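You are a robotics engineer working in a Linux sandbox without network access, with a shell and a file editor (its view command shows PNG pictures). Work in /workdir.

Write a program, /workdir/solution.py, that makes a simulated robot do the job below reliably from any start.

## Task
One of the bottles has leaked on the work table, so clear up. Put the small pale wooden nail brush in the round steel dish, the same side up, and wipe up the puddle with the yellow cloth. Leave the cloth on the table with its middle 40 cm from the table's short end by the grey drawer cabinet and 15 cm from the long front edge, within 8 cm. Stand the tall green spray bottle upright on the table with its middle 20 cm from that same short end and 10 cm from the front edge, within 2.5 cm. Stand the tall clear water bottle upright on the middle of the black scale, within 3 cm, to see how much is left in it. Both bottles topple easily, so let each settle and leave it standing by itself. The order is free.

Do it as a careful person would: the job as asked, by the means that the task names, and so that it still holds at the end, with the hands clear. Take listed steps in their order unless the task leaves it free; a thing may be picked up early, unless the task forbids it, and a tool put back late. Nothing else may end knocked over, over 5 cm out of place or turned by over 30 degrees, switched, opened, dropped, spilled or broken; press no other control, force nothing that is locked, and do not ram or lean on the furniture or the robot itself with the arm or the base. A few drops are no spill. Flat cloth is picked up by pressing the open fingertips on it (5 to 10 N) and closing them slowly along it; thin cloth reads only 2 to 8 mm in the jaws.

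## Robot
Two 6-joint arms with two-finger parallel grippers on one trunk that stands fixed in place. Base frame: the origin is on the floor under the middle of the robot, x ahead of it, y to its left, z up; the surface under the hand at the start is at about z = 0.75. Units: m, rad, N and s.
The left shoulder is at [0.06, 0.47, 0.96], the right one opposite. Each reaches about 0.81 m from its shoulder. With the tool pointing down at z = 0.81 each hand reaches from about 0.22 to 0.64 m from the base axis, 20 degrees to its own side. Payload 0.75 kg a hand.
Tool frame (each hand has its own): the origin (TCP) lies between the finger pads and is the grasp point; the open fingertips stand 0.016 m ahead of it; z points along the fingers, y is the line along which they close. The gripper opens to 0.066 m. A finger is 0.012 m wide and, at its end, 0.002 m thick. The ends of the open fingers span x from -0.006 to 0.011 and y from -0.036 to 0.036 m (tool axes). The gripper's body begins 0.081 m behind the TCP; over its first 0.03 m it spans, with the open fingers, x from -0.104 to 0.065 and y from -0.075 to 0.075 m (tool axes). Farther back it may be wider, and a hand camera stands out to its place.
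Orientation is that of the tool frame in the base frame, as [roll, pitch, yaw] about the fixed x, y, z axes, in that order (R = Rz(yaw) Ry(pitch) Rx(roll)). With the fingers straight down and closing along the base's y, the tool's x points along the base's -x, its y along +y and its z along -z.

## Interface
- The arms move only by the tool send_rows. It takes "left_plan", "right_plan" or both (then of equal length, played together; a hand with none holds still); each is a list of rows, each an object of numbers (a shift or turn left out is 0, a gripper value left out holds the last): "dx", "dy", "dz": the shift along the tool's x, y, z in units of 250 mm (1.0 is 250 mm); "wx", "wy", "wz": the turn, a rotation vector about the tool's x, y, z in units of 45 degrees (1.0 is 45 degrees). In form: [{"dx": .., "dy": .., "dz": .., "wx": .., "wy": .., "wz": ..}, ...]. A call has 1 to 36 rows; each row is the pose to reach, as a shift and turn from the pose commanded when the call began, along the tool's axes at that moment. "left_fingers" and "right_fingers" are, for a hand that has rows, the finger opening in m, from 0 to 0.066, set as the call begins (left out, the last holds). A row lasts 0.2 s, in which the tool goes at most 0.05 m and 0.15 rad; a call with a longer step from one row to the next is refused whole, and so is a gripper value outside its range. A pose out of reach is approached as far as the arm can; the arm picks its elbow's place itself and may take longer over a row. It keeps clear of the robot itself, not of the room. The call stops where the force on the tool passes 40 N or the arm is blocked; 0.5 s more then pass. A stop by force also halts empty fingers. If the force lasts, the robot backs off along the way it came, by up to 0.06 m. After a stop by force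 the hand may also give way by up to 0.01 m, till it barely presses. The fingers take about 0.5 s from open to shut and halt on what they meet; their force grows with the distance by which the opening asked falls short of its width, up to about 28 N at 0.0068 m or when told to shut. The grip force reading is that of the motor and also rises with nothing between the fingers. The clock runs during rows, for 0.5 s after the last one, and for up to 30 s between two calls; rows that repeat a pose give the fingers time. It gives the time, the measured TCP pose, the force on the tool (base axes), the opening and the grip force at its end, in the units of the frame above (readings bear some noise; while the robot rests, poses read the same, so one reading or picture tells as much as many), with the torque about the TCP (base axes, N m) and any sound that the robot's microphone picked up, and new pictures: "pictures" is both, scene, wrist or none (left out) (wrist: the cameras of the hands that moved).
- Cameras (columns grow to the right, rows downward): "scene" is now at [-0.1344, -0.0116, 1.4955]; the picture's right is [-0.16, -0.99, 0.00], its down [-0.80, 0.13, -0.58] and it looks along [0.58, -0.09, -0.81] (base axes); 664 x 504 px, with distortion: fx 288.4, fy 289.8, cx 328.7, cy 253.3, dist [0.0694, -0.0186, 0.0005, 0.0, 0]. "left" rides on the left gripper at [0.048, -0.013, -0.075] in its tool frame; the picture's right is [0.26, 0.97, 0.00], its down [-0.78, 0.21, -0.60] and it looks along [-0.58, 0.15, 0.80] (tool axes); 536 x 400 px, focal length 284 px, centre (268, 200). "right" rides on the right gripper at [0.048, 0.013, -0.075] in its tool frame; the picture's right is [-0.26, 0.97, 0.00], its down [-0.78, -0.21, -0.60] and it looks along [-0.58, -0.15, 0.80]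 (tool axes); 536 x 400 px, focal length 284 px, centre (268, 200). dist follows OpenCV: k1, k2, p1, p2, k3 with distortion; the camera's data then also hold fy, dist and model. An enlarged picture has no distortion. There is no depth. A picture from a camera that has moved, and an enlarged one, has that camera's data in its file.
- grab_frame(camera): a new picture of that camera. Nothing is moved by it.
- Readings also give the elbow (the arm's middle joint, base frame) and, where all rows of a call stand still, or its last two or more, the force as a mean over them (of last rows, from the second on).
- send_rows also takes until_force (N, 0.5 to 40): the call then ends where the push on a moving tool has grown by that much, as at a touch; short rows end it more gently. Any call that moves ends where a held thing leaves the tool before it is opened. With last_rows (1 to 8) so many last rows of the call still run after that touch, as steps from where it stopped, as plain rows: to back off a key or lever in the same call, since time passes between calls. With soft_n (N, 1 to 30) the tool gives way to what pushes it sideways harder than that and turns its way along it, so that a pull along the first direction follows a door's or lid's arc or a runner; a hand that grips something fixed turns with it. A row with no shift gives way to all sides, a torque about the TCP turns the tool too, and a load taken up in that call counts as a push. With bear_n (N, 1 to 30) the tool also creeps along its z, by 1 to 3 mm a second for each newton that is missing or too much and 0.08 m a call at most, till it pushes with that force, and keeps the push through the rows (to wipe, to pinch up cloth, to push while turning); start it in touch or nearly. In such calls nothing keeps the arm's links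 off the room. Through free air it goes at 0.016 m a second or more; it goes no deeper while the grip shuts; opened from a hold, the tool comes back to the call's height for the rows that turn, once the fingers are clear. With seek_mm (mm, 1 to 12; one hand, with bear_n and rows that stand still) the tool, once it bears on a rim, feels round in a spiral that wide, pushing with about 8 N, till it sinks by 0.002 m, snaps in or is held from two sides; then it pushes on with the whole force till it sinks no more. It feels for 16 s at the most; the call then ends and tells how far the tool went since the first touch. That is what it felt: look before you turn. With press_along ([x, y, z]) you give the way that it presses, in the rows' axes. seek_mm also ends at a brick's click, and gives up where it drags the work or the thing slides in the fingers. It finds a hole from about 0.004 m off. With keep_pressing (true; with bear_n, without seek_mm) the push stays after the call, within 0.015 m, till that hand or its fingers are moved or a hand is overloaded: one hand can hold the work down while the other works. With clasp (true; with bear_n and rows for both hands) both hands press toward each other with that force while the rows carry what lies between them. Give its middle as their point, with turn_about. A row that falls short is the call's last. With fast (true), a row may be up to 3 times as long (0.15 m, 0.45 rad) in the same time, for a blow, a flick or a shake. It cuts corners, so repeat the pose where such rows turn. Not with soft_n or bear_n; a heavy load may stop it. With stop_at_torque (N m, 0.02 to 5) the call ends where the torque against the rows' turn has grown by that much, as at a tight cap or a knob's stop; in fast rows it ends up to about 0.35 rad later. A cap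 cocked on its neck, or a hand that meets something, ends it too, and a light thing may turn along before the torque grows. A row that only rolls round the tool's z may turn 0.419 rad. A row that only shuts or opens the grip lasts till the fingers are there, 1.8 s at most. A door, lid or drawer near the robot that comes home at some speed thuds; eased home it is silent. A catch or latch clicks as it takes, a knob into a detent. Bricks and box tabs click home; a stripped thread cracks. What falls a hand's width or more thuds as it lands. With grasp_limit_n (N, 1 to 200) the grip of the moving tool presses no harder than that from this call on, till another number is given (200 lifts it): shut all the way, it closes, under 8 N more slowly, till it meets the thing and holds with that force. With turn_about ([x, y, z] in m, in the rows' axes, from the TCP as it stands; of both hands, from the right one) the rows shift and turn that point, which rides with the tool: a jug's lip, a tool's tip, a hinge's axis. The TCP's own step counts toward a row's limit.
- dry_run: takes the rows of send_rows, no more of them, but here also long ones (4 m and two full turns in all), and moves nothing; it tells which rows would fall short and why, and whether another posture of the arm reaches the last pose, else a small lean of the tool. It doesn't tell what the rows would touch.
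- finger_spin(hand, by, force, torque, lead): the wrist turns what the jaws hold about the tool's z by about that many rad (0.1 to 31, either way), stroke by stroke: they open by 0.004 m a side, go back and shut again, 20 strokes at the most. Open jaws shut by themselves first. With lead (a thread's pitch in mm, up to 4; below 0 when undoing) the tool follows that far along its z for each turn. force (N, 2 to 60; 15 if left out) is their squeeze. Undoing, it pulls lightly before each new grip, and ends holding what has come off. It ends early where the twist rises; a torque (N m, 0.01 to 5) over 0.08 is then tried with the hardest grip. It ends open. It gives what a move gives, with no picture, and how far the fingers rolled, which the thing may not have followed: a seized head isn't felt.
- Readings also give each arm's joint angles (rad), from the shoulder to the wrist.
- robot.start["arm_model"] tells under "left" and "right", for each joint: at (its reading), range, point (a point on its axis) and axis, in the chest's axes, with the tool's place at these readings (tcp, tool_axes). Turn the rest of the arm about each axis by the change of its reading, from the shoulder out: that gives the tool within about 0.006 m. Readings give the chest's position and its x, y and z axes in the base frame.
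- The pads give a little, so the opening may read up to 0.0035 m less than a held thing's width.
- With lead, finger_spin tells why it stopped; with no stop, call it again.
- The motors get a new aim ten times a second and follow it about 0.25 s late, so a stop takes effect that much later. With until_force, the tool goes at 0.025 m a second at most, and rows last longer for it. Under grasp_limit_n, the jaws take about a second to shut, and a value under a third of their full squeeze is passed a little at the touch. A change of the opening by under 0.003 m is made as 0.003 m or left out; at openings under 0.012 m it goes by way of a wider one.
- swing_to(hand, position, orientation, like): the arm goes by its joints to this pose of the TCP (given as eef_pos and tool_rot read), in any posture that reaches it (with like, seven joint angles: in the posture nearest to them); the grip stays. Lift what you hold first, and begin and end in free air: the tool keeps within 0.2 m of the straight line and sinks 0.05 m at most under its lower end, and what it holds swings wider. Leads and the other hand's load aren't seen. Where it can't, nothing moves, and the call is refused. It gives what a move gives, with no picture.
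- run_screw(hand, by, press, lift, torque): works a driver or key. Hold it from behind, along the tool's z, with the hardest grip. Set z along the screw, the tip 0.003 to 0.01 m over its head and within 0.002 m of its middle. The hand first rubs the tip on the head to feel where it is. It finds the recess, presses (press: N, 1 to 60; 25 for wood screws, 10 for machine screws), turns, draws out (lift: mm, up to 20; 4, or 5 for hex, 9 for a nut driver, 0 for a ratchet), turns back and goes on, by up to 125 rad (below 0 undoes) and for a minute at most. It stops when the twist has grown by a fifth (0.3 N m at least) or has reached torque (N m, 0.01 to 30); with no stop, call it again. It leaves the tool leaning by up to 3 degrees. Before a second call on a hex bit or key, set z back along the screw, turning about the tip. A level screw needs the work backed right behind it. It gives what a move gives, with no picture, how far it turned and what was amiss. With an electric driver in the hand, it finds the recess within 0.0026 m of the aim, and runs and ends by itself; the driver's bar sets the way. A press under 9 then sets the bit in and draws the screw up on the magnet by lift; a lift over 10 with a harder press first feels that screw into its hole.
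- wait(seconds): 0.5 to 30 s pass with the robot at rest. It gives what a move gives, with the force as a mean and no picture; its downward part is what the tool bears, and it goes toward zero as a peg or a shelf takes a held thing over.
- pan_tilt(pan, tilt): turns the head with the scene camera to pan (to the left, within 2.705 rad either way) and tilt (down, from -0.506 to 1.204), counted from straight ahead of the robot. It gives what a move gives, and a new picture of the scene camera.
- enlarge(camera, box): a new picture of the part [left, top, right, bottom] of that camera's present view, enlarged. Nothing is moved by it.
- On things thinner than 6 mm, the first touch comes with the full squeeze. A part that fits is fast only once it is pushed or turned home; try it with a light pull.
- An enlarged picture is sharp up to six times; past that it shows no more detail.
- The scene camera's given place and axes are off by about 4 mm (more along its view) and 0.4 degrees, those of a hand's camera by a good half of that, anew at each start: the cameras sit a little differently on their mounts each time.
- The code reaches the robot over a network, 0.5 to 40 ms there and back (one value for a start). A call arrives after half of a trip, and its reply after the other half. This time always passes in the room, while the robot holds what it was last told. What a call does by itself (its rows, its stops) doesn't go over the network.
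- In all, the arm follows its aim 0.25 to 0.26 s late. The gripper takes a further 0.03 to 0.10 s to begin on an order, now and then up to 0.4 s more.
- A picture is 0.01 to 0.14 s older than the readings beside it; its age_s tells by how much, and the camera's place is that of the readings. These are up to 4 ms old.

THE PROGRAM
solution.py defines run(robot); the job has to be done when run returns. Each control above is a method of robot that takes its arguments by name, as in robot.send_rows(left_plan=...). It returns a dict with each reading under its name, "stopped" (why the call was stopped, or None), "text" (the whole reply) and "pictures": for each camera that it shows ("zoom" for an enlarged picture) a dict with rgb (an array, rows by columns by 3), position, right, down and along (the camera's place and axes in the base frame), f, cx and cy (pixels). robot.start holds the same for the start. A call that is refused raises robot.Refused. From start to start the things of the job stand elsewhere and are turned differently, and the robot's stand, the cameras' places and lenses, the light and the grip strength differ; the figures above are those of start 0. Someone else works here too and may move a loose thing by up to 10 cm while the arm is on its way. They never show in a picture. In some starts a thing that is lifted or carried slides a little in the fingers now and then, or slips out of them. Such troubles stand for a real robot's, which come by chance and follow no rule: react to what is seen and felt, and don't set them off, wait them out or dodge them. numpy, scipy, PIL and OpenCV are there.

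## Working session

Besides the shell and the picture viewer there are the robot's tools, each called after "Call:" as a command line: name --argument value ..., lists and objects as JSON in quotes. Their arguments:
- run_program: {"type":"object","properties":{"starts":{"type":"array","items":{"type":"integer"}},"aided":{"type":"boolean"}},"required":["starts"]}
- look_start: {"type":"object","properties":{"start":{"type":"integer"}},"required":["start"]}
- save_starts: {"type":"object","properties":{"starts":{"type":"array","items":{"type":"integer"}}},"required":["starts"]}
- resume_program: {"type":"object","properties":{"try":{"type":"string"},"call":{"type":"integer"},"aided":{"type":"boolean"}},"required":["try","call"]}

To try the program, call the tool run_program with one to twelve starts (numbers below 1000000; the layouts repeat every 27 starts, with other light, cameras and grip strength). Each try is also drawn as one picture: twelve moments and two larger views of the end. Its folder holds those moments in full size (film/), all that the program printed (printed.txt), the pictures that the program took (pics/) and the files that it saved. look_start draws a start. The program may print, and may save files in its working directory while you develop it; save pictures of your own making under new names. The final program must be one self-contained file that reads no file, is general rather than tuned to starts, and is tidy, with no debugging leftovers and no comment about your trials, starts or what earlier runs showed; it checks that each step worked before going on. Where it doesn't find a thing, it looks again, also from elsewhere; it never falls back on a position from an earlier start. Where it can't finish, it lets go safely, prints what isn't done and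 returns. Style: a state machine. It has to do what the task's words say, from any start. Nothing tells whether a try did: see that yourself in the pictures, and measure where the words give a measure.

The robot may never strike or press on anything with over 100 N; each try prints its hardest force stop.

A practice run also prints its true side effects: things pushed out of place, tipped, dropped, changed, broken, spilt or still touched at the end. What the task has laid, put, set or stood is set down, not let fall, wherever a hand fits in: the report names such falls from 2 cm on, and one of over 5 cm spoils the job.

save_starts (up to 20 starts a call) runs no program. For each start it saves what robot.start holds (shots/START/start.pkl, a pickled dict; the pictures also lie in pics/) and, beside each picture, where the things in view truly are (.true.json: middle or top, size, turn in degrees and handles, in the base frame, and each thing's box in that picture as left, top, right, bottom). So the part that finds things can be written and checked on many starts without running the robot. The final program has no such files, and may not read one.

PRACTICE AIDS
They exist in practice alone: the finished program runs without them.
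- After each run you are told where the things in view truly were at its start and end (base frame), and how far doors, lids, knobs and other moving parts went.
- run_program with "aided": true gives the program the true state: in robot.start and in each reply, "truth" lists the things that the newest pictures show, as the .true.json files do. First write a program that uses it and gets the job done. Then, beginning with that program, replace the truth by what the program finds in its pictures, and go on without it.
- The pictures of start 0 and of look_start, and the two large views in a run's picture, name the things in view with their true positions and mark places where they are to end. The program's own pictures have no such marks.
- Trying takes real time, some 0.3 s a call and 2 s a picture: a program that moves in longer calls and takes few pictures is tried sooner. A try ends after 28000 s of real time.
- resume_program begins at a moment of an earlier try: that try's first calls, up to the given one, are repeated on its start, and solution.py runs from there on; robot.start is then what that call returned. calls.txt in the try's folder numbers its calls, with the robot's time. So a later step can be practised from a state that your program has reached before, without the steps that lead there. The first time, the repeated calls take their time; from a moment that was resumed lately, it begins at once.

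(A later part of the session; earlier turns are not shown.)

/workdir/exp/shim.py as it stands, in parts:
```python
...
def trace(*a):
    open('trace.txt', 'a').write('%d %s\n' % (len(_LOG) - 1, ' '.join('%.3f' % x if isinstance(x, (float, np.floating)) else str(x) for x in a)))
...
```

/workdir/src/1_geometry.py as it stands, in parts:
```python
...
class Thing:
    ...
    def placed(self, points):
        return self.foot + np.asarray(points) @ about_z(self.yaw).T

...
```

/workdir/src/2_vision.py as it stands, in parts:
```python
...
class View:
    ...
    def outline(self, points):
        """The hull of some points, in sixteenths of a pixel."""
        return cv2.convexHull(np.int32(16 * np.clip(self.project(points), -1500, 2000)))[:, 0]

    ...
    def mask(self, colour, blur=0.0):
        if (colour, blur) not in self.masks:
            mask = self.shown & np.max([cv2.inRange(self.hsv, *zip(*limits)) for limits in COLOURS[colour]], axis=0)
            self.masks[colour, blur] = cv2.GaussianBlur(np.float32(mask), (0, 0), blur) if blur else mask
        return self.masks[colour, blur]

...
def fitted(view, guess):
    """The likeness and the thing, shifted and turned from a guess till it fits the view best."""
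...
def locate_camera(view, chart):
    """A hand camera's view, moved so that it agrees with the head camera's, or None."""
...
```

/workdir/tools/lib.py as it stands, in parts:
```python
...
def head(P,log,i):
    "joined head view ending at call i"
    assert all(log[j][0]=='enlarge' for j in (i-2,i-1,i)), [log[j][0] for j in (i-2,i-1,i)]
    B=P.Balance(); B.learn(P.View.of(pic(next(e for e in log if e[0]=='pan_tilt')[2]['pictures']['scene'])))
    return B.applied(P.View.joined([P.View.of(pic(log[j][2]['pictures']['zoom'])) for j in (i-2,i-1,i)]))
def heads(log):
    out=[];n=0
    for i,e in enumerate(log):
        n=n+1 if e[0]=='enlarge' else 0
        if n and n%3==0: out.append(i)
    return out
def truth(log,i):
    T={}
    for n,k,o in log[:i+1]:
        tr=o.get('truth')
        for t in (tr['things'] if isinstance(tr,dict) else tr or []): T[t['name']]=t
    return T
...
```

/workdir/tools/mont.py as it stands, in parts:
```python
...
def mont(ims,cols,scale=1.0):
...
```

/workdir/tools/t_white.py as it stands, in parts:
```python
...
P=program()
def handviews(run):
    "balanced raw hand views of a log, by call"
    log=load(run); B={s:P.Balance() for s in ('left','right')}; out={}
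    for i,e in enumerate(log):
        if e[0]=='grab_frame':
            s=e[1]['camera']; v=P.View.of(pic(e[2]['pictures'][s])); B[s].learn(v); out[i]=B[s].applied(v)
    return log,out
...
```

Call:
run_program --starts '[540,541,542,543,544,545,546,547]' --aided true

```text
start 540: the program ran to its end; ended at 297 s after 320 calls; force stops 0; side effects: none; picture: runs/021_start540/film.png
truly, at the start (base frame, m): soot brush middle [0.438, 0.143, 0.767], turned 25.0 degrees; dish top [0.614, 0.338, 0.764], turned 39.0 degrees; yellow wiping cloth middle [0.598, 0.128, 0.751], its own corners [[0.509, 0.221, 0.751], [0.504, 0.044, 0.752], [0.681, 0.037, 0.751], [0.687, 0.214, 0.751]], 100% lying open; work table front strip top [0.35, -0.14, 0.75], turned -90.0 degrees; surface cleaner middle [0.369, -0.065, 0.862], turned 0.0 degrees; water bottle middle [0.39, -0.177, 0.857], turned -90.0 degrees; kitchen scale pan top [0.378, -0.34, 0.768], turned -90.0 degrees; lid middle [0.39, -0.174, 0.961], turned -90.0 degrees; surface cleaner trigger middle [0.339, -0.065, 0.93], turned to -0.0 degrees (shut 0.0, open 20.0); steel tag middle [0.527, -0.167, 0.755], turned -99.0 degrees; aluminium block middle [0.522, -0.075, 0.76], turned -101.0 degrees; steel tag middle [0.527, -0.233, 0.755], turned -84.0 degrees; kitchen scale middle [0.36, -0.34, 0.759], turned -90.0 degrees; brass disc middle [0.577, -0.157, 0.755], turned -90.0 degrees; steel tag middle [0.527, -0.299, 0.755], turned -73.0 degrees; aluminium block middle [0.534, -0.007, 0.76], turned -63.0 degrees
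truly, at the end (base frame, m): soot brush middle [0.612, 0.335, 0.781], turned 24.0 degrees; dish top [0.614, 0.338, 0.764], turned 39.0 degrees; yellow wiping cloth middle [0.369, 0.028, 0.76], its own corners [[0.289, 0.022, 0.751], [0.351, -0.007, 0.753], [0.441, 0.002, 0.756], [0.354, 0.049, 0.751]], 35% lying open; work table front strip top [0.35, -0.14, 0.75], turned -90.0 degrees; surface cleaner middle [0.324, 0.219, 0.862], turned 100.0 degrees; water bottle middle [0.372, -0.344, 0.874], turned -91.0 degrees; kitchen scale pan top [0.378, -0.34, 0.768], turned -90.0 degrees; lid middle [0.372, -0.344, 0.978], turned -91.0 degrees; tray side clamp middle [0.39, -0.735, 0.976], slid to 0.0 (shut 0.0, open 0.064); surface cleaner trigger middle [0.33, 0.189, 0.93], turned to -0.0 degrees (shut 0.0, open 20.0); kitchen scale tare button middle [0.274, -0.395, 0.769], slid to -0.0 (shut 0.0, open 0.002); kitchen scale middle [0.36, -0.34, 0.759], turned -90.0 degrees
truly, parts that move: surface cleaner trigger turns from 0 (shut) to 20 (open) degrees: -0 at the start, -0 to -0 on the way, -0 at the end; kitchen scale tare button slides from 0 (shut) to 2 (open) mm: -0 at the start, -0 to -0 on the way, -0 at the end; tray side clamp slides from 0 (shut) to 64 (open) mm: 0 at the start, 0 to 0 on the way, 0 at the end; bath start button slides from 0 (shut) to 2 (open) mm: -0 at the start, -0 to -0 on the way, -0 at the end; bath lid turns from 0 (shut) to 100 (open) degrees: -0 at the start, -0 to -0 on the way, -0 at the end
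320 The job is done.

start 541: the program ran to its end; ended at 321 s after 338 calls; force stops 0; side effects: none; picture: runs/021_start541/film.png
truly, at the start (base frame, m): soot brush middle [0.473, 0.116, 0.767], turned 73.0 degrees; dish top [0.646, 0.428, 0.764], turned 74.0 degrees; yellow wiping cloth middle [0.648, 0.228, 0.751], its own corners [[0.559, 0.321, 0.751], [0.554, 0.144, 0.752], [0.731, 0.137, 0.751], [0.737, 0.314, 0.751]], 100% lying open; surface cleaner middle [0.34, -0.049, 0.862], turned 0.0 degrees; water bottle middle [0.44, -0.08, 0.856], turned -90.0 degrees; kitchen scale pan top [0.428, -0.24, 0.768], turned -90.0 degrees; surface cleaner trigger middle [0.309, -0.049, 0.93], turned to -0.0 degrees (shut 0.0, open 20.0); lid middle [0.44, -0.08, 0.96], turned -90.0 degrees; kitchen scale middle [0.41, -0.24, 0.759], turned -90.0 degrees; aluminium block middle [0.572, 0.025, 0.76], turned -101.0 degrees; steel tag middle [0.577, -0.067, 0.755], turned -99.0 degrees; steel tag middle [0.577, -0.133, 0.755], turned -84.0 degrees; kitchen scale tare button middle [0.324, -0.295, 0.769], slid to -0.0 (shut 0.0, open 0.002); aluminium block middle [0.584, 0.093, 0.76], turned -63.0 degrees; brass disc middle [0.627, -0.057, 0.755], turned -90.0 degrees; steel tag middle [0.577, -0.199, 0.755], turned -73.0 degrees
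truly, at the end (base frame, m): soot brush middle [0.651, 0.43, 0.781], turned 143.0 degrees; dish top [0.646, 0.428, 0.764], turned 74.0 degrees; yellow wiping cloth middle [0.422, 0.136, 0.761], its own corners [[0.415, 0.15, 0.761], [0.364, 0.177, 0.751], [0.405, 0.117, 0.751], [0.455, 0.123, 0.751]], 22% lying open; work table front strip top [0.4, -0.04, 0.75], turned -90.0 degrees; surface cleaner middle [0.378, 0.323, 0.862], turned 0.0 degrees; water bottle middle [0.425, -0.241, 0.874], turned -90.0 degrees; kitchen scale pan top [0.428, -0.24, 0.768], turned -90.0 degrees; surface cleaner trigger middle [0.348, 0.324, 0.93], turned to -0.0 degrees (shut 0.0, open 20.0); lid middle [0.425, -0.241, 0.978], turned -90.0 degrees; tray side clamp middle [0.441, -0.635, 0.976], slid to 0.0 (shut 0.0, open 0.064); kitchen scale tare button middle [0.324, -0.295, 0.769], slid to -0.0 (shut 0.0, open 0.002); kitchen scale middle [0.41, -0.24, 0.759], turned -90.0 degrees; laptop tray middle [0.482, -0.838, 0.985], turned to -0.0 degrees (shut 0.0, open 40.0)
truly, parts that move: surface cleaner trigger turns from 0 (shut) to 20 (open) degrees: -0 at the start, -0 to -0 on the way, -0 at the end; kitchen scale tare button slides from 0 (shut) to 2 (open) mm: -0 at the start, -0 to -0 on the way, -0 at the end; tray side clamp slides from 0 (shut) to 64 (open) mm: 0 at the start, 0 to 0 on the way, 0 at the end; laptop tray turns from 0 (shut) to 40 (open) degrees: -0 at the start, -0 to -0 on the way, -0 at the end; bath start button slides from 0 (shut) to 2 (open) mm: -0 at the start, -0 to -0 on the way, -0 at the end; bath lid turns from 0 (shut) to 100 (open) degrees: -0 at the start, -0 to -0 on the way, -0 at the end
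17 approach: the water bottle is no longer where it was
32 approach: the water bottle is no longer where it was
338 The job is done.

start 542: the program ran to its end; ended at 411 s after 428 calls; force stops 0; side effects: none; picture: runs/021_start542/film.png
truly, at the start (base frame, m): soot brush middle [0.442, 0.144, 0.767], turned 45.0 degrees; dish top [0.613, 0.396, 0.764], turned 34.0 degrees; yellow wiping cloth middle [0.648, 0.178, 0.751], its own corners [[0.559, 0.271, 0.751], [0.554, 0.094, 0.752], [0.731, 0.087, 0.751], [0.737, 0.264, 0.751]], 100% lying open; work table front strip top [0.4, -0.09, 0.75], turned -90.0 degrees; surface cleaner middle [0.439, -0.058, 0.862], turned 0.0 degrees; water bottle middle [0.44, -0.13, 0.856], turned -90.0 degrees; kitchen scale pan top [0.428, -0.29, 0.768], turned -90.0 degrees; surface cleaner trigger middle [0.409, -0.058, 0.93], turned to -0.0 degrees (shut 0.0, open 20.0); lid middle [0.44, -0.13, 0.96], turned -90.0 degrees; kitchen scale middle [0.41, -0.29, 0.759], turned -90.0 degrees; kitchen scale tare button middle [0.324, -0.345, 0.769], slid to -0.0 (shut 0.0, open 0.002); steel tag middle [0.577, -0.117, 0.755], turned -99.0 degrees; aluminium block middle [0.572, -0.025, 0.76], turned -101.0 degrees; steel tag middle [0.577, -0.249, 0.755], turned -73.0 degrees; aluminium block middle [0.584, 0.043, 0.76], turned -63.0 degrees; brass disc middle [0.627, -0.107, 0.755], turned -90.0 degrees
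truly, at the end (base frame, m): soot brush middle [0.621, 0.39, 0.781], turned -68.0 degrees; dish top [0.613, 0.396, 0.764], turned 34.0 degrees; yellow wiping cloth middle [0.443, 0.104, 0.761], its own corners [[0.396, 0.09, 0.753], [0.409, 0.104, 0.752], [0.447, 0.1, 0.752], [0.44, 0.129, 0.751]], 24% lying open; work table front strip top [0.4, -0.09, 0.75], turned -90.0 degrees; surface cleaner middle [0.368, 0.273, 0.862], turned 104.0 degrees; water bottle middle [0.427, -0.29, 0.874], turned -108.0 degrees; kitchen scale pan top [0.428, -0.29, 0.768], turned -90.0 degrees; lid middle [0.427, -0.29, 0.978], turned -108.0 degrees; surface cleaner trigger middle [0.376, 0.243, 0.93], turned to -0.0 degrees (shut 0.0, open 20.0); tray side clamp middle [0.44, -0.685, 0.976], slid to 0.0 (shut 0.0, open 0.064); kitchen scale tare button middle [0.324, -0.345, 0.769], slid to -0.0 (shut 0.0, open 0.002); kitchen scale middle [0.41, -0.29, 0.759], turned -90.0 degrees
truly, parts that move: surface cleaner trigger turns from 0 (shut) to 20 (open) degrees: -0 at the start, -0 to -0 on the way, -0 at the end; kitchen scale tare button slides from 0 (shut) to 2 (open) mm: -0 at the start, -0 to -0 on the way, -0 at the end; tray side clamp slides from 0 (shut) to 64 (open) mm: 0 at the start, 0 to 0 on the way, 0 at the end; bath start button slides from 0 (shut) to 2 (open) mm: -0 at the start, -0 to -0 on the way, -0 at the end; bath lid turns from 0 (shut) to 100 (open) degrees: -0 at the start, -0 to -0 on the way, -0 at the end
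80 approach: the brush is no longer where it was
260 carry: the spray bottle has slid in the fingers
428 The job is done.

start 543: the simulator could not run this start; take another

start 544: the program ran to its end; ended at 319 s after 328 calls; force stops 0; side effects: none; picture: runs/021_start544/film.png
truly, at the start (base frame, m): soot brush middle [0.31, 0.183, 0.767], turned -151.0 degrees; dish top [0.499, 0.377, 0.764], turned -155.0 degrees; yellow wiping cloth middle [0.598, 0.178, 0.751], its own corners [[0.509, 0.271, 0.751], [0.504, 0.094, 0.752], [0.681, 0.087, 0.751], [0.687, 0.264, 0.751]], 100% lying open; work table front strip top [0.35, -0.09, 0.75], turned -90.0 degrees; surface cleaner middle [0.419, -0.051, 0.862], turned 0.0 degrees; water bottle middle [0.39, -0.13, 0.856], turned -90.0 degrees; kitchen scale pan top [0.378, -0.29, 0.768], turned -90.0 degrees; lid middle [0.39, -0.13, 0.96], turned -90.0 degrees; surface cleaner trigger middle [0.389, -0.051, 0.93], turned to -0.0 degrees (shut 0.0, open 20.0); steel parts dish middle [0.499, 0.377, 0.771], turned -155.0 degrees; aluminium block middle [0.522, -0.025, 0.76], turned -101.0 degrees; steel tag middle [0.527, -0.117, 0.755], turned -99.0 degrees; kitchen scale middle [0.36, -0.29, 0.759], turned -90.0 degrees; steel tag middle [0.527, -0.183, 0.755], turned -84.0 degrees; aluminium block middle [0.534, 0.043, 0.76], turned -63.0 degrees; brass disc middle [0.577, -0.107, 0.755], turned -90.0 degrees
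truly, at the end (base frame, m): soot brush middle [0.498, 0.377, 0.781], turned -151.0 degrees; dish top [0.5, 0.376, 0.764], turned -155.0 degrees; yellow wiping cloth middle [0.358, 0.067, 0.76], its own corners [[0.325, 0.048, 0.751], [0.313, 0.021, 0.759], [0.417, 0.048, 0.752], [0.329, 0.084, 0.751]], 35% lying open; work table front strip top [0.35, -0.09, 0.75], turned -90.0 degrees; surface cleaner middle [0.328, 0.271, 0.862], turned 104.0 degrees; water bottle middle [0.377, -0.291, 0.874], turned -92.0 degrees; kitchen scale pan top [0.378, -0.29, 0.768], turned -90.0 degrees; lid middle [0.377, -0.291, 0.978], turned -92.0 degrees; surface cleaner trigger middle [0.335, 0.241, 0.93], turned to -0.0 degrees (shut 0.0, open 20.0); tray side clamp middle [0.39, -0.685, 0.976], slid to 0.0 (shut 0.0, open 0.064); kitchen scale tare button middle [0.274, -0.345, 0.769], slid to -0.0 (shut 0.0, open 0.002); kitchen scale middle [0.36, -0.29, 0.759], turned -90.0 degrees; steel parts dish middle [0.5, 0.376, 0.771], turned -155.0 degrees
truly, parts that move: surface cleaner trigger turns from 0 (shut) to 20 (open) degrees: -0 at the start, -0 to -0 on the way, -0 at the end; kitchen scale tare button slides from 0 (shut) to 2 (open) mm: -0 at the start, -0 to -0 on the way, -0 at the end; tray side clamp slides from 0 (shut) to 64 (open) mm: 0 at the start, 0 to 0 on the way, 0 at the end; bath start button slides from 0 (shut) to 2 (open) mm: -0 at the start, -0 to -0 on the way, -0 at the end; bath lid turns from 0 (shut) to 100 (open) degrees: -0 at the start, -0 to -0 on the way, -0 at the end
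328 The job is done.

start 545: the program ran to its end; ended at 443 s after 458 calls; force stops 0; side effects: none; picture: runs/021_start545/film.png
truly, at the start (base frame, m): soot brush middle [0.45, 0.133, 0.767], turned 112.0 degrees; dish top [0.553, 0.432, 0.764], turned 142.0 degrees; yellow wiping cloth middle [0.648, 0.228, 0.751], its own corners [[0.559, 0.321, 0.751], [0.554, 0.144, 0.752], [0.731, 0.137, 0.751], [0.737, 0.314, 0.751]], 100% lying open; work table front strip top [0.4, -0.04, 0.75], turned -90.0 degrees; surface cleaner middle [0.331, 0.01, 0.862], turned 0.0 degrees; water bottle middle [0.44, -0.08, 0.856], turned -90.0 degrees; kitchen scale pan top [0.428, -0.24, 0.768], turned -90.0 degrees; lid middle [0.44, -0.08, 0.96], turned -90.0 degrees; surface cleaner trigger middle [0.3, 0.01, 0.93], turned to -0.0 degrees (shut 0.0, open 20.0); steel parts dish middle [0.553, 0.432, 0.771], turned 142.0 degrees; kitchen scale middle [0.41, -0.24, 0.759], turned -90.0 degrees; aluminium block middle [0.572, 0.025, 0.76], turned -101.0 degrees; steel tag middle [0.577, -0.067, 0.755], turned -99.0 degrees; steel tag middle [0.577, -0.133, 0.755], turned -84.0 degrees; kitchen scale tare button middle [0.324, -0.295, 0.769], slid to -0.0 (shut 0.0, open 0.002); aluminium block middle [0.584, 0.093, 0.76], turned -63.0 degrees
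truly, at the end (base frame, m): soot brush middle [0.556, 0.437, 0.781], turned 132.0 degrees; dish top [0.553, 0.432, 0.764], turned 142.0 degrees; yellow wiping cloth middle [0.425, 0.126, 0.76], its own corners [[0.415, 0.159, 0.76], [0.375, 0.144, 0.765], [0.441, 0.132, 0.751], [0.455, 0.116, 0.753]], 22% lying open; work table front strip top [0.4, -0.04, 0.75], turned -90.0 degrees; surface cleaner middle [0.386, 0.323, 0.862], turned 10.0 degrees; water bottle middle [0.426, -0.237, 0.874], turned -89.0 degrees; kitchen scale pan top [0.428, -0.24, 0.768], turned -90.0 degrees; surface cleaner trigger middle [0.355, 0.318, 0.93], turned to -0.0 degrees (shut 0.0, open 20.0); tray side clamp middle [0.44, -0.635, 0.976], slid to 0.0 (shut 0.0, open 0.064); lid middle [0.426, -0.237, 0.978], turned -89.0 degrees; kitchen scale tare button middle [0.324, -0.295, 0.769], slid to -0.0 (shut 0.0, open 0.002); steel parts dish middle [0.553, 0.432, 0.771], turned 142.0 degrees; kitchen scale middle [0.41, -0.24, 0.759], turned -90.0 degrees; laptop tray middle [0.482, -0.838, 0.985], turned to -0.0 degrees (shut 0.0, open 40.0)
truly, parts that move: surface cleaner trigger turns from 0 (shut) to 20 (open) degrees: -0 at the start, -0 to -0 on the way, -0 at the end; kitchen scale tare button slides from 0 (shut) to 2 (open) mm: -0 at the start, -0 to -0 on the way, -0 at the end; tray side clamp slides from 0 (shut) to 64 (open) mm: 0 at the start, 0 to 0 on the way, 0 at the end; laptop tray turns from 0 (shut) to 40 (open) degrees: -0 at the start, -0 to -0 on the way, -0 at the end; bath start button slides from 0 (shut) to 2 (open) mm: -0 at the start, -0 to -0 on the way, -0 at the end; bath lid turns from 0 (shut) to 100 (open) degrees: -0 at the start, -0 to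 -0 on the way, -0 at the end
244 carry: the spray bottle has slid in the fingers
280 approach: the spray bottle does not stand still
305 approach: the spray bottle is no longer where it was
330 approach: the spray bottle is no longer where it was
397 pinch: the cloth is not in the fingers
458 The job is done.

start 546: the program ran to its end; ended at 263 s after 276 calls; force stops 0; side effects: none; picture: runs/021_start546/film.png
truly, at the start (base frame, m): soot brush middle [0.3, 0.287, 0.767], turned -143.0 degrees; dish top [0.507, 0.452, 0.764], turned -76.0 degrees; yellow wiping cloth middle [0.598, 0.228, 0.751], its own corners [[0.509, 0.321, 0.751], [0.504, 0.144, 0.752], [0.681, 0.137, 0.751], [0.687, 0.314, 0.751]], 100% lying open; work table front strip top [0.35, -0.04, 0.75], turned -90.0 degrees; surface cleaner middle [0.428, 0.091, 0.862], turned 0.0 degrees; water bottle middle [0.39, -0.08, 0.856], turned -90.0 degrees; kitchen scale pan top [0.378, -0.24, 0.768], turned -90.0 degrees; lid middle [0.39, -0.08, 0.96], turned -90.0 degrees; surface cleaner trigger middle [0.397, 0.091, 0.93], turned to -0.0 degrees (shut 0.0, open 20.0); steel parts dish middle [0.507, 0.452, 0.771], turned -76.0 degrees; kitchen scale middle [0.36, -0.24, 0.759], turned -90.0 degrees; aluminium block middle [0.522, 0.025, 0.76], turned -101.0 degrees; steel tag middle [0.527, -0.067, 0.755], turned -99.0 degrees; kitchen scale tare button middle [0.274, -0.295, 0.769], slid to -0.0 (shut 0.0, open 0.002); steel tag middle [0.527, -0.133, 0.755], turned -84.0 degrees; aluminium block middle [0.534, 0.093, 0.76], turned -63.0 degrees
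truly, at the end (base frame, m): soot brush middle [0.5, 0.452, 0.781], turned 114.0 degrees; dish top [0.507, 0.452, 0.764], turned -76.0 degrees; yellow wiping cloth middle [0.365, 0.118, 0.762], its own corners [[0.311, 0.17, 0.751], [0.341, 0.051, 0.752], [0.448, 0.071, 0.751], [0.354, 0.169, 0.751]], 42% lying open; work table front strip top [0.35, -0.04, 0.75], turned -90.0 degrees; surface cleaner middle [0.326, 0.317, 0.862], turned 2.0 degrees; water bottle middle [0.374, -0.237, 0.874], turned -91.0 degrees; surface cleaner trigger middle [0.296, 0.316, 0.93], turned to -0.0 degrees (shut 0.0, open 20.0); tray side clamp middle [0.391, -0.635, 0.976], slid to 0.0 (shut 0.0, open 0.064); lid middle [0.374, -0.237, 0.978], turned -91.0 degrees; steel parts dish middle [0.507, 0.452, 0.771], turned -76.0 degrees; kitchen scale tare button middle [0.274, -0.295, 0.769], slid to -0.0 (shut 0.0, open 0.002); kitchen scale middle [0.36, -0.24, 0.759], turned -90.0 degrees; laptop tray middle [0.432, -0.838, 0.985], turned to -0.0 degrees (shut 0.0, open 40.0)
truly, parts that move: surface cleaner trigger turns from 0 (shut) to 20 (open) degrees: -0 at the start, -0 to -0 on the way, -0 at the end; kitchen scale tare button slides from 0 (shut) to 2 (open) mm: -0 at the start, -0 to -0 on the way, -0 at the end; tray side clamp slides from 0 (shut) to 64 (open) mm: 0 at the start, 0 to 0 on the way, 0 at the end; laptop tray turns from 0 (shut) to 40 (open) degrees: -0 at the start, -0 to -0 on the way, -0 at the end; bath start button slides from 0 (shut) to 2 (open) mm: -0 at the start, -0 to -0 on the way, -0 at the end; bath lid turns from 0 (shut) to 100 (open) degrees: -0 at the start, -0 to -0 on the way, -0 at the end
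276 The job is done.

start 547: the program ran to its end; ended at 326 s after 322 calls; force stops 0; side effects: none; picture: runs/021_start547/film.png
truly, at the start (base frame, m): soot brush middle [0.346, 0.21, 0.767], turned 85.0 degrees; dish top [0.568, 0.386, 0.764], turned -79.0 degrees; yellow wiping cloth middle [0.598, 0.178, 0.751], its own corners [[0.509, 0.271, 0.751], [0.504, 0.094, 0.752], [0.681, 0.087, 0.751], [0.687, 0.264, 0.751]], 100% lying open; work table front strip top [0.35, -0.09, 0.75], turned -90.0 degrees; surface cleaner middle [0.402, 0.033, 0.862], turned 0.0 degrees; water bottle middle [0.39, -0.13, 0.856], turned -90.0 degrees; kitchen scale pan top [0.378, -0.29, 0.768], turned -90.0 degrees; lid middle [0.39, -0.13, 0.96], turned -90.0 degrees; surface cleaner trigger middle [0.371, 0.033, 0.93], turned to -0.0 degrees (shut 0.0, open 20.0); aluminium block middle [0.522, -0.025, 0.76], turned -101.0 degrees; steel tag middle [0.527, -0.117, 0.755], turned -99.0 degrees; aluminium block middle [0.534, 0.043, 0.76], turned -63.0 degrees; steel tag middle [0.527, -0.183, 0.755], turned -84.0 degrees; kitchen scale middle [0.36, -0.29, 0.759], turned -90.0 degrees; brass disc middle [0.577, -0.107, 0.755], turned -90.0 degrees; steel tag middle [0.527, -0.249, 0.755], turned -73.0 degrees
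truly, at the end (base frame, m): soot brush middle [0.567, 0.383, 0.781], turned 68.0 degrees; dish top [0.568, 0.386, 0.764], turned -79.0 degrees; yellow wiping cloth middle [0.374, 0.032, 0.761], its own corners [[0.313, 0.032, 0.753], [0.386, 0.007, 0.751], [0.414, 0.103, 0.751], [0.351, 0.029, 0.751]], 31% lying open; work table front strip top [0.35, -0.09, 0.75], turned -90.0 degrees; surface cleaner middle [0.325, 0.269, 0.862], turned -1.0 degrees; water bottle middle [0.378, -0.289, 0.874], turned -90.0 degrees; kitchen scale pan top [0.378, -0.29, 0.768], turned -90.0 degrees; lid middle [0.378, -0.289, 0.978], turned -90.0 degrees; surface cleaner trigger middle [0.294, 0.27, 0.93], turned to -0.0 degrees (shut 0.0, open 20.0); tray side clamp middle [0.39, -0.685, 0.976], slid to 0.0 (shut 0.0, open 0.064); kitchen scale tare button middle [0.274, -0.345, 0.769], slid to -0.0 (shut 0.0, open 0.002); kitchen scale middle [0.36, -0.29, 0.759], turned -90.0 degrees; steel parts dish middle [0.568, 0.386, 0.771], turned -79.0 degrees
truly, parts that move: surface cleaner trigger turns from 0 (shut) to 20 (open) degrees: -0 at the start, -0 to -0 on the way, -0 at the end; tray side clamp slides from 0 (shut) to 64 (open) mm: 0 at the start, 0 to 0 on the way, 0 at the end; kitchen scale tare button slides from 0 (shut) to 2 (open) mm: -0 at the start, -0 to -0 on the way, -0 at the end; bath start button slides from 0 (shut) to 2 (open) mm: -0 at the start, -0 to -0 on the way, -0 at the end; bath lid turns from 0 (shut) to 100 (open) degrees: -0 at the start, -0 to -0 on the way, -0 at the end
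82 approach: the brush is no longer where it was
273 pinch: the cloth is not in the fingers
322 The job is done.
```

```bash
cd /workdir; ls runs/021_start543 2>&1; tail -3 runs/021_start543/trace.txt 2>&1; cat tools/tr.sh; tools/tr.sh 021_start541 0 55 | cut -c1-220
```

```text
ls: cannot access 'runs/021_start543': No such file or directory
tail: cannot open 'runs/021_start543/trace.txt' for reading: No such file or directory
#!/bin/bash
# run from to [exclude pattern]
awk -v a=$2 -v b=$3 '$1>=a && $1<=b' /workdir/runs/$1/trace.txt | grep -Ev "${4:-marks|find|things|edge}" | cut -c1-${5:-170}
0 state survey
1 TRUTH soot brush [0.473 0.116 0.767] 73.000 0 [0.75, 0.784]
1 TRUTH dish [0.646 0.428 0.764] 74.000 None None
1 TRUTH yellow wiping cloth [0.648 0.228 0.751] None None None
1 TRUTH surface cleaner [ 0.34  -0.049  0.862] 0.000 0 [0.75, 0.975]
1 TRUTH water bottle [ 0.44  -0.08   0.856] -90.000 0 [0.75, 0.963]
1 TRUTH kitchen scale [ 0.41  -0.24   0.759] -90.000 0 [0.75, 0.768]
1 at right [ 0.336  -0.0606  1.0469] [ 0.2371 -0.4346 -3.1   ] 0.066
2 at left [0.3277 0.4396 1.1218] [-2.3 -0.4  1.8] 0.066
3 at right [ 0.3271 -0.443   1.1255] [-2.9 -3.   5.5] 0.066
7 gains [0.8118 0.7895 0.7701]
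8 at left [0.4238 0.1398 1.0442] [ 3.8 -0.2 -5.8] 0.066
9 gains [0.8166 0.8364 0.853 ]
9 look left True [-0.5844  0.4655  3.1958] [-3.1451 -0.0921  1.3359]
9 table Table(corner=array([0.2717, 0.5257, 0.75  ]), inward=-0.004363323129985774)
9 state choose
9 state approach
9 move water bottle right [ 0.4391 -0.0816  0.955 ] 2.094 0.300 [ 0.4215 -0.241   0.973 ] 1.194 2 0.959
10 at left [0.3276 0.4398 1.121 ] [-2.4356 -0.2381  1.0359] 0.066
11 at right [ 0.4485 -0.138   1.0407] [ 2.7691 -1.1721 -9.3   ] 0.066
12 gains [0.9079 0.9235 0.9352]
12 look right True [ 0.725   1.8168 -2.2763] [-5.6062 -4.9494  3.924 ]
15 gains [0.8118 0.7895 0.7701]
15 uncovered 0
16 at right [ 0.4534 -0.119   1.0079] [-0.656  -0.1182 -9.1729] 0.066
17 gains [0.955  0.9698 0.9838]
17 look right True [ 0.6996  1.8574 -2.2462] [-5.5086 -4.7973  4.5881]
17 refit 0.207 [-2.8714  0.1759  0.    ] 0.000
17 PRINT approach: the water bottle is no longer where it was
17 state recover
18 at right [ 0.4552 -0.1179  1.0061] [ 1.8927  1.0009 -2.5   ] 0.066
19 at right [ 0.4557 -0.1175  1.0065] [0.4995 0.4001 0.4   ] 0.066
20 at right [ 0.4653 -0.1247  1.0365] [  1.8366   3.4689 -13.0133] 0.066
21 at right [ 0.4475 -0.1666  1.0657] [-0.4303  1.7081 -2.9304] 0.066
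21 state survey
22 at right [ 0.3293 -0.4445  1.1199] [-0.7385 -4.4824 -0.1119] 0.066
25 gains [0.8118 0.7895 0.7701]
25 state choose
25 state approach
25 move water bottle right [ 0.4385 -0.0816  0.955 ] 2.094 0.300 [ 0.4214 -0.241   0.973 ] 1.194 2 0.953
26 at right [ 0.4452 -0.1375  1.0386] [ -1.6589  -1.7387 -11.4119] 0.066
27 gains [0.9452 0.9583 0.9705]
27 look right True [ 0.7011  1.8694 -2.2626] [-5.4646 -4.7468  5.1954]
30 gains [0.8118 0.7895 0.7701]
30 uncovered 0
31 at right [ 0.4541 -0.1176  1.0188] [-0.7306  0.3151  1.6985] 0.066
32 gains [0.9262 0.9398 0.9518]
32 look right True [ 0.7014  1.781  -2.2711] [-5.9957 -4.6275  4.7213]
32 refit 0.234 [-2.8853  1.0186  0.    ] 0.000
32 PRINT approach: the water bottle is no longer where it was
32 state recover
33 at right [ 0.4542 -0.1166  1.0185] [0.6078 1.2986 0.2   ] 0.066
34 at right [ 0.4563 -0.1146  1.0189] [2.1009 1.9998 0.4   ] 0.066
35 at right [ 0.4633 -0.1232  1.0601] [ 0.5572  2.9171 -1.7958] 0.066
36 at right [ 0.4416 -0.1693  1.0813] [-3.89   -1.7902  0.2949] 0.066
36 state survey
37 at right [ 0.3262 -0.443   1.1259] [-3.809  -3.0014  5.9213] 0.066
40 gains [0.8118 0.7895 0.7701]
40 state choose
40 state approach
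40 move water bottle right [ 0.4383 -0.0816  0.955 ] 0.000 0.150 [ 0.4214 -0.241   0.973 ] 0.000 2 0.468
41 at right [ 0.4045 -0.0818  1.0471] [ 0.6212 -0.1846 -2.8787] 0.066
42 gains [0.9452 0.9583 0.9705]
42 look right True [ 0.5579  0.961  -2.796 ] [-6.124   1.0437  5.0534]
45 gains [0.8118 0.7895 0.7701]
45 uncovered 0
46 at right [ 0.4066 -0.0807  1.0186] [-1.9315  0.9056 -0.7167] 0.066
47 gains [0.9753 0.985  0.9947]
47 look right True [ 0.4893  0.9388 -2.7987] [-6.4962  0.3452  4.8837]
47 refit 0.814 [0.7433 0.3777 0.    ] 0.000
48 at right [ 0.432  -0.0815  0.9958] [-0.3484 -0.2528 -3.711 ] 0.066
49 gains [1.0073 1.0135 1.0209]
49 look right True [ 0.48    0.9459 -2.8194] [-6.6141  0.8385  4.7806]
49 refit 0.819 [-0.7227 -0.0111  0.    ] 0.000
50 at right [ 0.439  -0.0794  0.9496] [ 0.6803  1.8538 -5.4194] 0.066
51 at right [ 0.4389 -0.0813  0.9478] [ 0.5703 -0.1336 -7.2194] 0.066
52 at right [ 0.4386 -0.0819  0.9548] [ 0.2687 -0.7317 -0.2194] 0.066
52 state grasp
53 gains [1.0909 1.0996 1.1101]
53 look right True [ 0.5739  0.9565 -2.7883] [-6.9155  0.2307  4.7376]
53 last 0.818 [ 1.109  -0.1381  0.    ] 0.000
54 at right [ 0.4378 -0.0827  0.9563] [-0.9944 -0.1059  1.6   ] 0.029
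55 at right [ 0.4377 -0.0828  0.9564] [-0.1 -0.1  0.1] 0.029
```

```bash
cd /workdir && grep -E "refit|last|PRINT|TRUTH surface|move|things|slide|down|under" runs/021_start545/trace.txt | awk '$1>200' | cut -c1-260
```

```text
204 slide 0.000 0.903
205 TRUTH surface cleaner [0.345 0.125 0.875] 0.000 0 [0.762, 0.987]
209 slide 0.000 0.925
210 TRUTH surface cleaner [0.349 0.152 0.875] 0.000 0 [0.763, 0.988]
214 slide 0.000 0.923
215 TRUTH surface cleaner [0.353 0.182 0.875] 0.000 1 [0.763, 0.988]
219 slide 0.000 0.913
220 TRUTH surface cleaner [0.357 0.209 0.875] 0.000 0 [0.762, 0.987]
224 slide 0.000 0.920
225 TRUTH surface cleaner [0.361 0.237 0.876] 0.000 0 [0.763, 0.988]
229 slide 0.000 0.914
230 TRUTH surface cleaner [0.364 0.267 0.876] 0.000 0 [0.764, 0.989]
234 slide 0.000 0.920
235 TRUTH surface cleaner [0.368 0.294 0.876] 0.000 0 [0.763, 0.988]
239 slide 1.000 0.914
240 TRUTH surface cleaner [0.371 0.323 0.871] 0.000 0 [0.758, 0.983]
244 slide 10.000 0.897
244 PRINT carry: the spray bottle has slid in the fingers
245 TRUTH surface cleaner [0.375 0.322 0.863] 0.000 1 [0.75, 0.976]
263 things {'scale': (array([ 0.4079, -0.23  ,  0.75  ]), 180.2874776068382), 'dish': (array([0.55 , 0.444, 0.75 ]), 0.0), 'water bottle': (array([ 0.4235, -0.23  ,  0.768 ]), 0.0), 'brush': (array([0.5559, 0.4493, 0.764 ]), 134.34346595450688), 'spray bottle'
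263 move spray bottle left [0.3783 0.3365 0.957 ] 0.190 0.000 [0.3798 0.3337 0.957 ] 0.190 2 0.070
270 refit 0.600 [ 3.0619 -5.1513  0.    ] -10.612
272 refit 0.741 [-6.8053  0.324   0.    ] 0.598
274 refit 0.648 [-4.8249  0.3017  0.    ] 0.880
276 refit 0.578 [11.1548  0.0891  0.    ] -0.936
278 refit 0.770 [-5.8619 -0.6851  0.    ] -0.031
280 refit 0.648 [-5.5697  0.3591  0.    ] 1.130
280 PRINT approach: the spray bottle does not stand still
290 things {'scale': (array([ 0.4079, -0.23  ,  0.75  ]), 0.28670656510866127), 'dish': (array([0.55 , 0.444, 0.75 ]), 0.0), 'water bottle': (array([ 0.4236, -0.2305,  0.768 ]), 0.0), 'brush': (array([0.5542, 0.4482, 0.764 ]), 129.77927562922372), 'spray bottl
290 move spray bottle left [0.3784 0.3371 0.957 ] 0.192 0.000 [0.3798 0.3337 0.957 ] 0.192 2 0.070
297 refit 0.603 [ 1.1715 -4.8879  0.    ] -10.396
299 refit 0.757 [-4.8571 -0.0384  0.    ] -0.091
301 refit 0.675 [-3.7752 -0.4583  0.    ] 0.705
303 refit 0.582 [-4.329  -0.2381  0.    ] 0.941
305 refit 0.577 [15.1557  0.7832  0.    ] -1.320
305 PRINT approach: the spray bottle is no longer where it was
315 things {'scale': (array([ 0.4078, -0.2301,  0.75  ]), 0.2567588546740327), 'dish': (array([0.55 , 0.444, 0.75 ]), 0.0), 'water bottle': (array([ 0.4247, -0.2304,  0.768 ]), 0.0), 'brush': (array([0.5536, 0.449 , 0.764 ]), 132.383345037285), 'spray bottle':
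315 move spray bottle left [0.3783 0.3362 0.957 ] 0.192 0.000 [0.3798 0.3337 0.957 ] 0.192 2 0.070
322 refit 0.608 [ 2.6927 -4.9321  0.    ] -11.013
324 refit 0.741 [-5.7416  0.0995  0.    ] 1.194
326 refit 0.663 [-5.004   0.0245  0.    ] 0.307
328 refit 0.564 [-3.6862  0.1704  0.    ] 0.900
330 refit 0.565 [15.2783 -0.0163  0.    ] -1.823
330 PRINT approach: the spray bottle is no longer where it was
340 things {'scale': (array([ 0.4078, -0.2301,  0.75  ]), 0.4736238446764224), 'dish': (array([0.55 , 0.444, 0.75 ]), 0.0), 'water bottle': (array([ 0.4235, -0.2306,  0.768 ]), 0.0), 'brush': (array([0.5531, 0.4522, 0.764 ]), 128.8756714970167), 'spray bottle'
340 move spray bottle left [0.3784 0.3364 0.957 ] 0.192 0.000 [0.3798 0.3337 0.957 ] 0.192 2 0.070
347 refit 0.607 [ 2.7671 -4.7305  0.    ] -10.738
349 refit 0.731 [-6.9554 -0.2188  0.    ] 1.054
351 refit 0.652 [-4.2601  0.6337  0.    ] 0.296
353 refit 0.583 [-2.748   0.1282  0.    ] 0.518
355 last 0.581 [13.3178 -0.0174  0.    ] -0.384
359 TRUTH surface cleaner [0.387 0.325 0.875] 9.000 1 [0.762, 0.988]
360 TRUTH surface cleaner [0.386 0.327 0.88 ] 9.000 0 [0.767, 0.993]
364 slide 0.000 0.918
369 slide 0.000 0.916
369 state set_down
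370 TRUTH surface cleaner [0.386 0.325 0.874] 10.000 1 [0.761, 0.987]
371 TRUTH surface cleaner [0.387 0.324 0.863] 10.000 1 [0.75, 0.976]
372 down [ 0.7576 -1.1982 -3.4159]
382 things {'scale': (array([ 0.4079, -0.2298,  0.75  ]), 180.2702660435448), 'dish': (array([0.55 , 0.444, 0.75 ]), 0.0), 'water bottle': (array([ 0.4236, -0.2301,  0.768 ]), 0.0), 'brush': (array([0.5539, 0.4491, 0.764 ]), 132.04510055842104), 'spray bottle'
382 move cloth left [0.642 0.238 0.768] 0.121 0.550 [0.3383 0.1301 0.768 ] -0.785 2 0.000
393 under 0.000
397 PRINT pinch: the cloth is not in the fingers
409 things {'scale': (array([ 0.4079, -0.2301,  0.75  ]), 0.2414664885425961), 'dish': (array([0.55 , 0.444, 0.75 ]), 0.0), 'water bottle': (array([ 0.4243, -0.2307,  0.768 ]), 0.0), 'brush': (array([0.5525, 0.4483, 0.764 ]), 130.40563248598698), 'spray bottle
409 move cloth left [0.602 0.254 0.768] 0.622 0.550 [0.3383 0.1301 0.768 ] -0.785 2 0.000
417 under 0.000
435 state lay_down
457 things {'scale': (array([ 0.4079, -0.2301,  0.75  ]), 180.31271745430246), 'dish': (array([0.55 , 0.444, 0.75 ]), 0.0), 'water bottle': (array([ 0.4243, -0.2304,  0.768 ]), 0.0), 'brush': (array([0.5564, 0.4484, 0.764 ]), 135.1791674430265), 'spray bottle'
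458 PRINT The job is done.
```

```bash
cd /workdir && cat tools/t_refit.py && sed -n 1,40p tools/t_white.py
```

```text
# replays every close look of the logs with the present vision
import sys,os; sys.path.insert(0,'/workdir/tools')
from t_white import *
np.set_printoptions(precision=1,suppress=True,linewidth=200)
KN={'spray':(P.SPRAY,'surface cleaner'),'water':(P.WATER,'water bottle'),'brush':(P.BRUSH,'soot brush')}
def cases(run):
    log,hv=handviews(run); lines=[l.replace('[',' ').replace(']',' ').split() for l in open(f'runs/{run}/trace.txt')]
    hs=heads(log); surveys=[s for s in [next((h for h in hs if h>int(l[0])),None) for l in lines if l[1:3]==['state','survey']] if s]
    out=[]; charts={}; arms={}
    class R: Refused=Exception; start=log[0][2]
    link=P.Link(R); 
    for l in lines:
        i=int(l[0])
        if l[1]=='move': cur=l[2]; gp=np.array(l[-12:-9] if 0 else [x for x in l if x.replace('.','').replace('-','').isdigit()][1:4],float)
        if l[1]=='look': err=np.array(l[4:10],float); side=l[2]
        if l[1] in('refit','last','under'):
            s=max(s for s in surveys if s<i)
            if s not in charts: charts={s:head(P,log,s)}
            link.readings.update(log[i][2])
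            for j in range(i,0,-1):
                if side+'_eef_pos' in log[j][2]: link.readings.update(log[j][2]); break
            arm=P.Arm(link,side); arm.error=np.array([np.radians(err[:3]),err[3:]/1e3]); raw=hv[i]; read,pose=arm.reading,arm.pose
            rot=pose.R@read.R.T; v=raw.moved(rot,pose.p+rot@(raw.position-read.p)-raw.position)
            loc=P.locate_camera(v,charts[s]); v=loc or v
            if l[1]=='under':
                pts=P.at_height(gp,.75)+P.rings((0.,.012,.012))[None]; out.append((run,'cloth','under',i,loc is not None,1-v.sample(v.mask('reddish'),pts).mean(),0,0,float(l[2]))); continue
            k,n=KN[cur]; T=truth(log,i)[n]; c=np.array([*T['centre'][:2],T['foot_top_z'][0]]); yaw=np.radians(T['yaw']) if k.symmetry else 0.
            if P.apart(c,gp)>0.03: continue
            sc,t=P.fitted(v,P.Thing(k,c+[0.002,-0.002,0],yaw+0.05*bool(k.symmetry)))
            out.append((run,cur,l[1],i,loc is not None,sc,P.apart(t.foot,c)*1e3,np.degrees(t.yaw-yaw),float(l[2])))
    return out
if __name__=='__main__':
    from multiprocessing import Pool
    runs=sorted(r for r in os.listdir('runs') if (r[:3] in sys.argv[1:] or r in sys.argv[1:]) and r!='014_start23')
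    with Pool(2,maxtasksperchild=1) as p: C=sum(p.map(cases,runs,1),[])
    R={}
    for c in C:
        R.setdefault(c[1:3],[]).append(c[4:8])
        if c[5]<0.5 or c[6]>16 or abs(c[7])>12: print(c[:5],'%.2f %.1f %.1f was %.2f'%c[5:])
    for k in sorted(R):
        x=np.array(R[k],float); print(k,len(x),'located %.2f'%x[:,0].mean(),'score min/10/50 %.2f %.2f %.2f'%tuple(np.percentile(x[:,1],[0,10,50])),'pos',np.percentile(x[:,2],[50,90,100]),'yaw',np.percentile(abs(x[:,3]),[50,90,100]))
import sys; sys.path.insert(0,'/workdir/tools')
from lib import *
P=program()
def handviews(run):
    "balanced raw hand views of a log, by call"
    log=load(run); B={s:P.Balance() for s in ('left','right')}; out={}
    for i,e in enumerate(log):
        if e[0]=='grab_frame':
            s=e[1]['camera']; v=P.View.of(pic(e[2]['pictures'][s])); B[s].learn(v); out[i]=B[s].applied(v)
    return log,out
if __name__=='__main__':
    log,hv=handviews('015_start203'); ims=[]
    for i in (600,603,605,631,660,30):
        v=hv[i]; V=np.uint8(np.clip(v.hsv[...,2],0,255)); S=np.uint8(np.clip(v.hsv[...,1]*3,0,255))
        ims+=[v.rgb[...,::-1].copy(),cv2.applyColorMap(V,cv2.COLORMAP_TURBO),cv2.cvtColor(255*v.mask('white'),cv2.COLOR_GRAY2BGR)]
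    cv2.imwrite('v/a.png',mont(ims,6,0.55))
```

```bash
cd /workdir && cat > tools/show_fit.py <<'E'
# show_fit run kind call,call : hand views with the true thing's outline (cyan), the fit (magenta) and the masks
import sys; sys.path.insert(0,'/workdir/tools')
from t_white import *
KN={'spray':(P.SPRAY,'surface cleaner'),'water':(P.WATER,'water bottle'),'brush':(P.BRUSH,'soot brush')}
def views(run,calls):
    log,hv=handviews(run); lines=[l.split() for l in open(f'runs/{run}/trace.txt')]
    hs=heads(log); surveys=[s for s in [next((h for h in hs if h>int(l[0])),None) for l in lines if l[1:3]==['state','survey']] if s]
    for i in calls:
        chart=head(P,log,max(s for s in surveys if s<i)); yield i,P.locate_camera(hv[i],chart) or hv[i],truth(log,i)
def panel(v,k,T,n):
    T=T[n]; c=np.array([*T['centre'][:2],T['foot_top_z'][0]]); t0=P.Thing(k,c,np.radians(T['yaw']) if k.symmetry else 0.)
    sc,t=P.fitted(v,t0); im=v.rgb.copy(); m=np.zeros_like(im)
    for col,rgb in dict(yellow=(255,255,0),orange=(255,128,0),green=(0,160,0),white=(255,255,255),pale=(230,200,160)).items():
        if col in dict(k.parts): m[v.mask(col)>0]=rgb
    for th,col in ((t0,(0,255,255)),(t,(255,0,255))):
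        for _,p in k.parts: cv2.polylines(m,[v.outline(th.placed(p))],True,col,1,cv2.LINE_8,4)
    cv2.putText(m,'%.2f %s'%(sc,np.round((t.foot-c)[:2]*1e3)),(5,20),0,0.6,(255,255,255),1)
    return [im[...,::-1].copy(),m[...,::-1].copy()]
if __name__=='__main__':
    ims=[]; a=sys.argv[1:]
    for run,kind,calls in zip(a[::3],a[1::3],a[2::3]):
        k,n=KN[kind]
        for i,v,T in views(run,[int(c) for c in calls.split(',')]): ims+=panel(v,k,T,n)
    cv2.imwrite('v/a.png',mont(ims,4,0.75))
E
python tools/show_fit.py 021_start541 water 17,47 021_start545 spray 270,272,274,276
```

```text
(no output)
```

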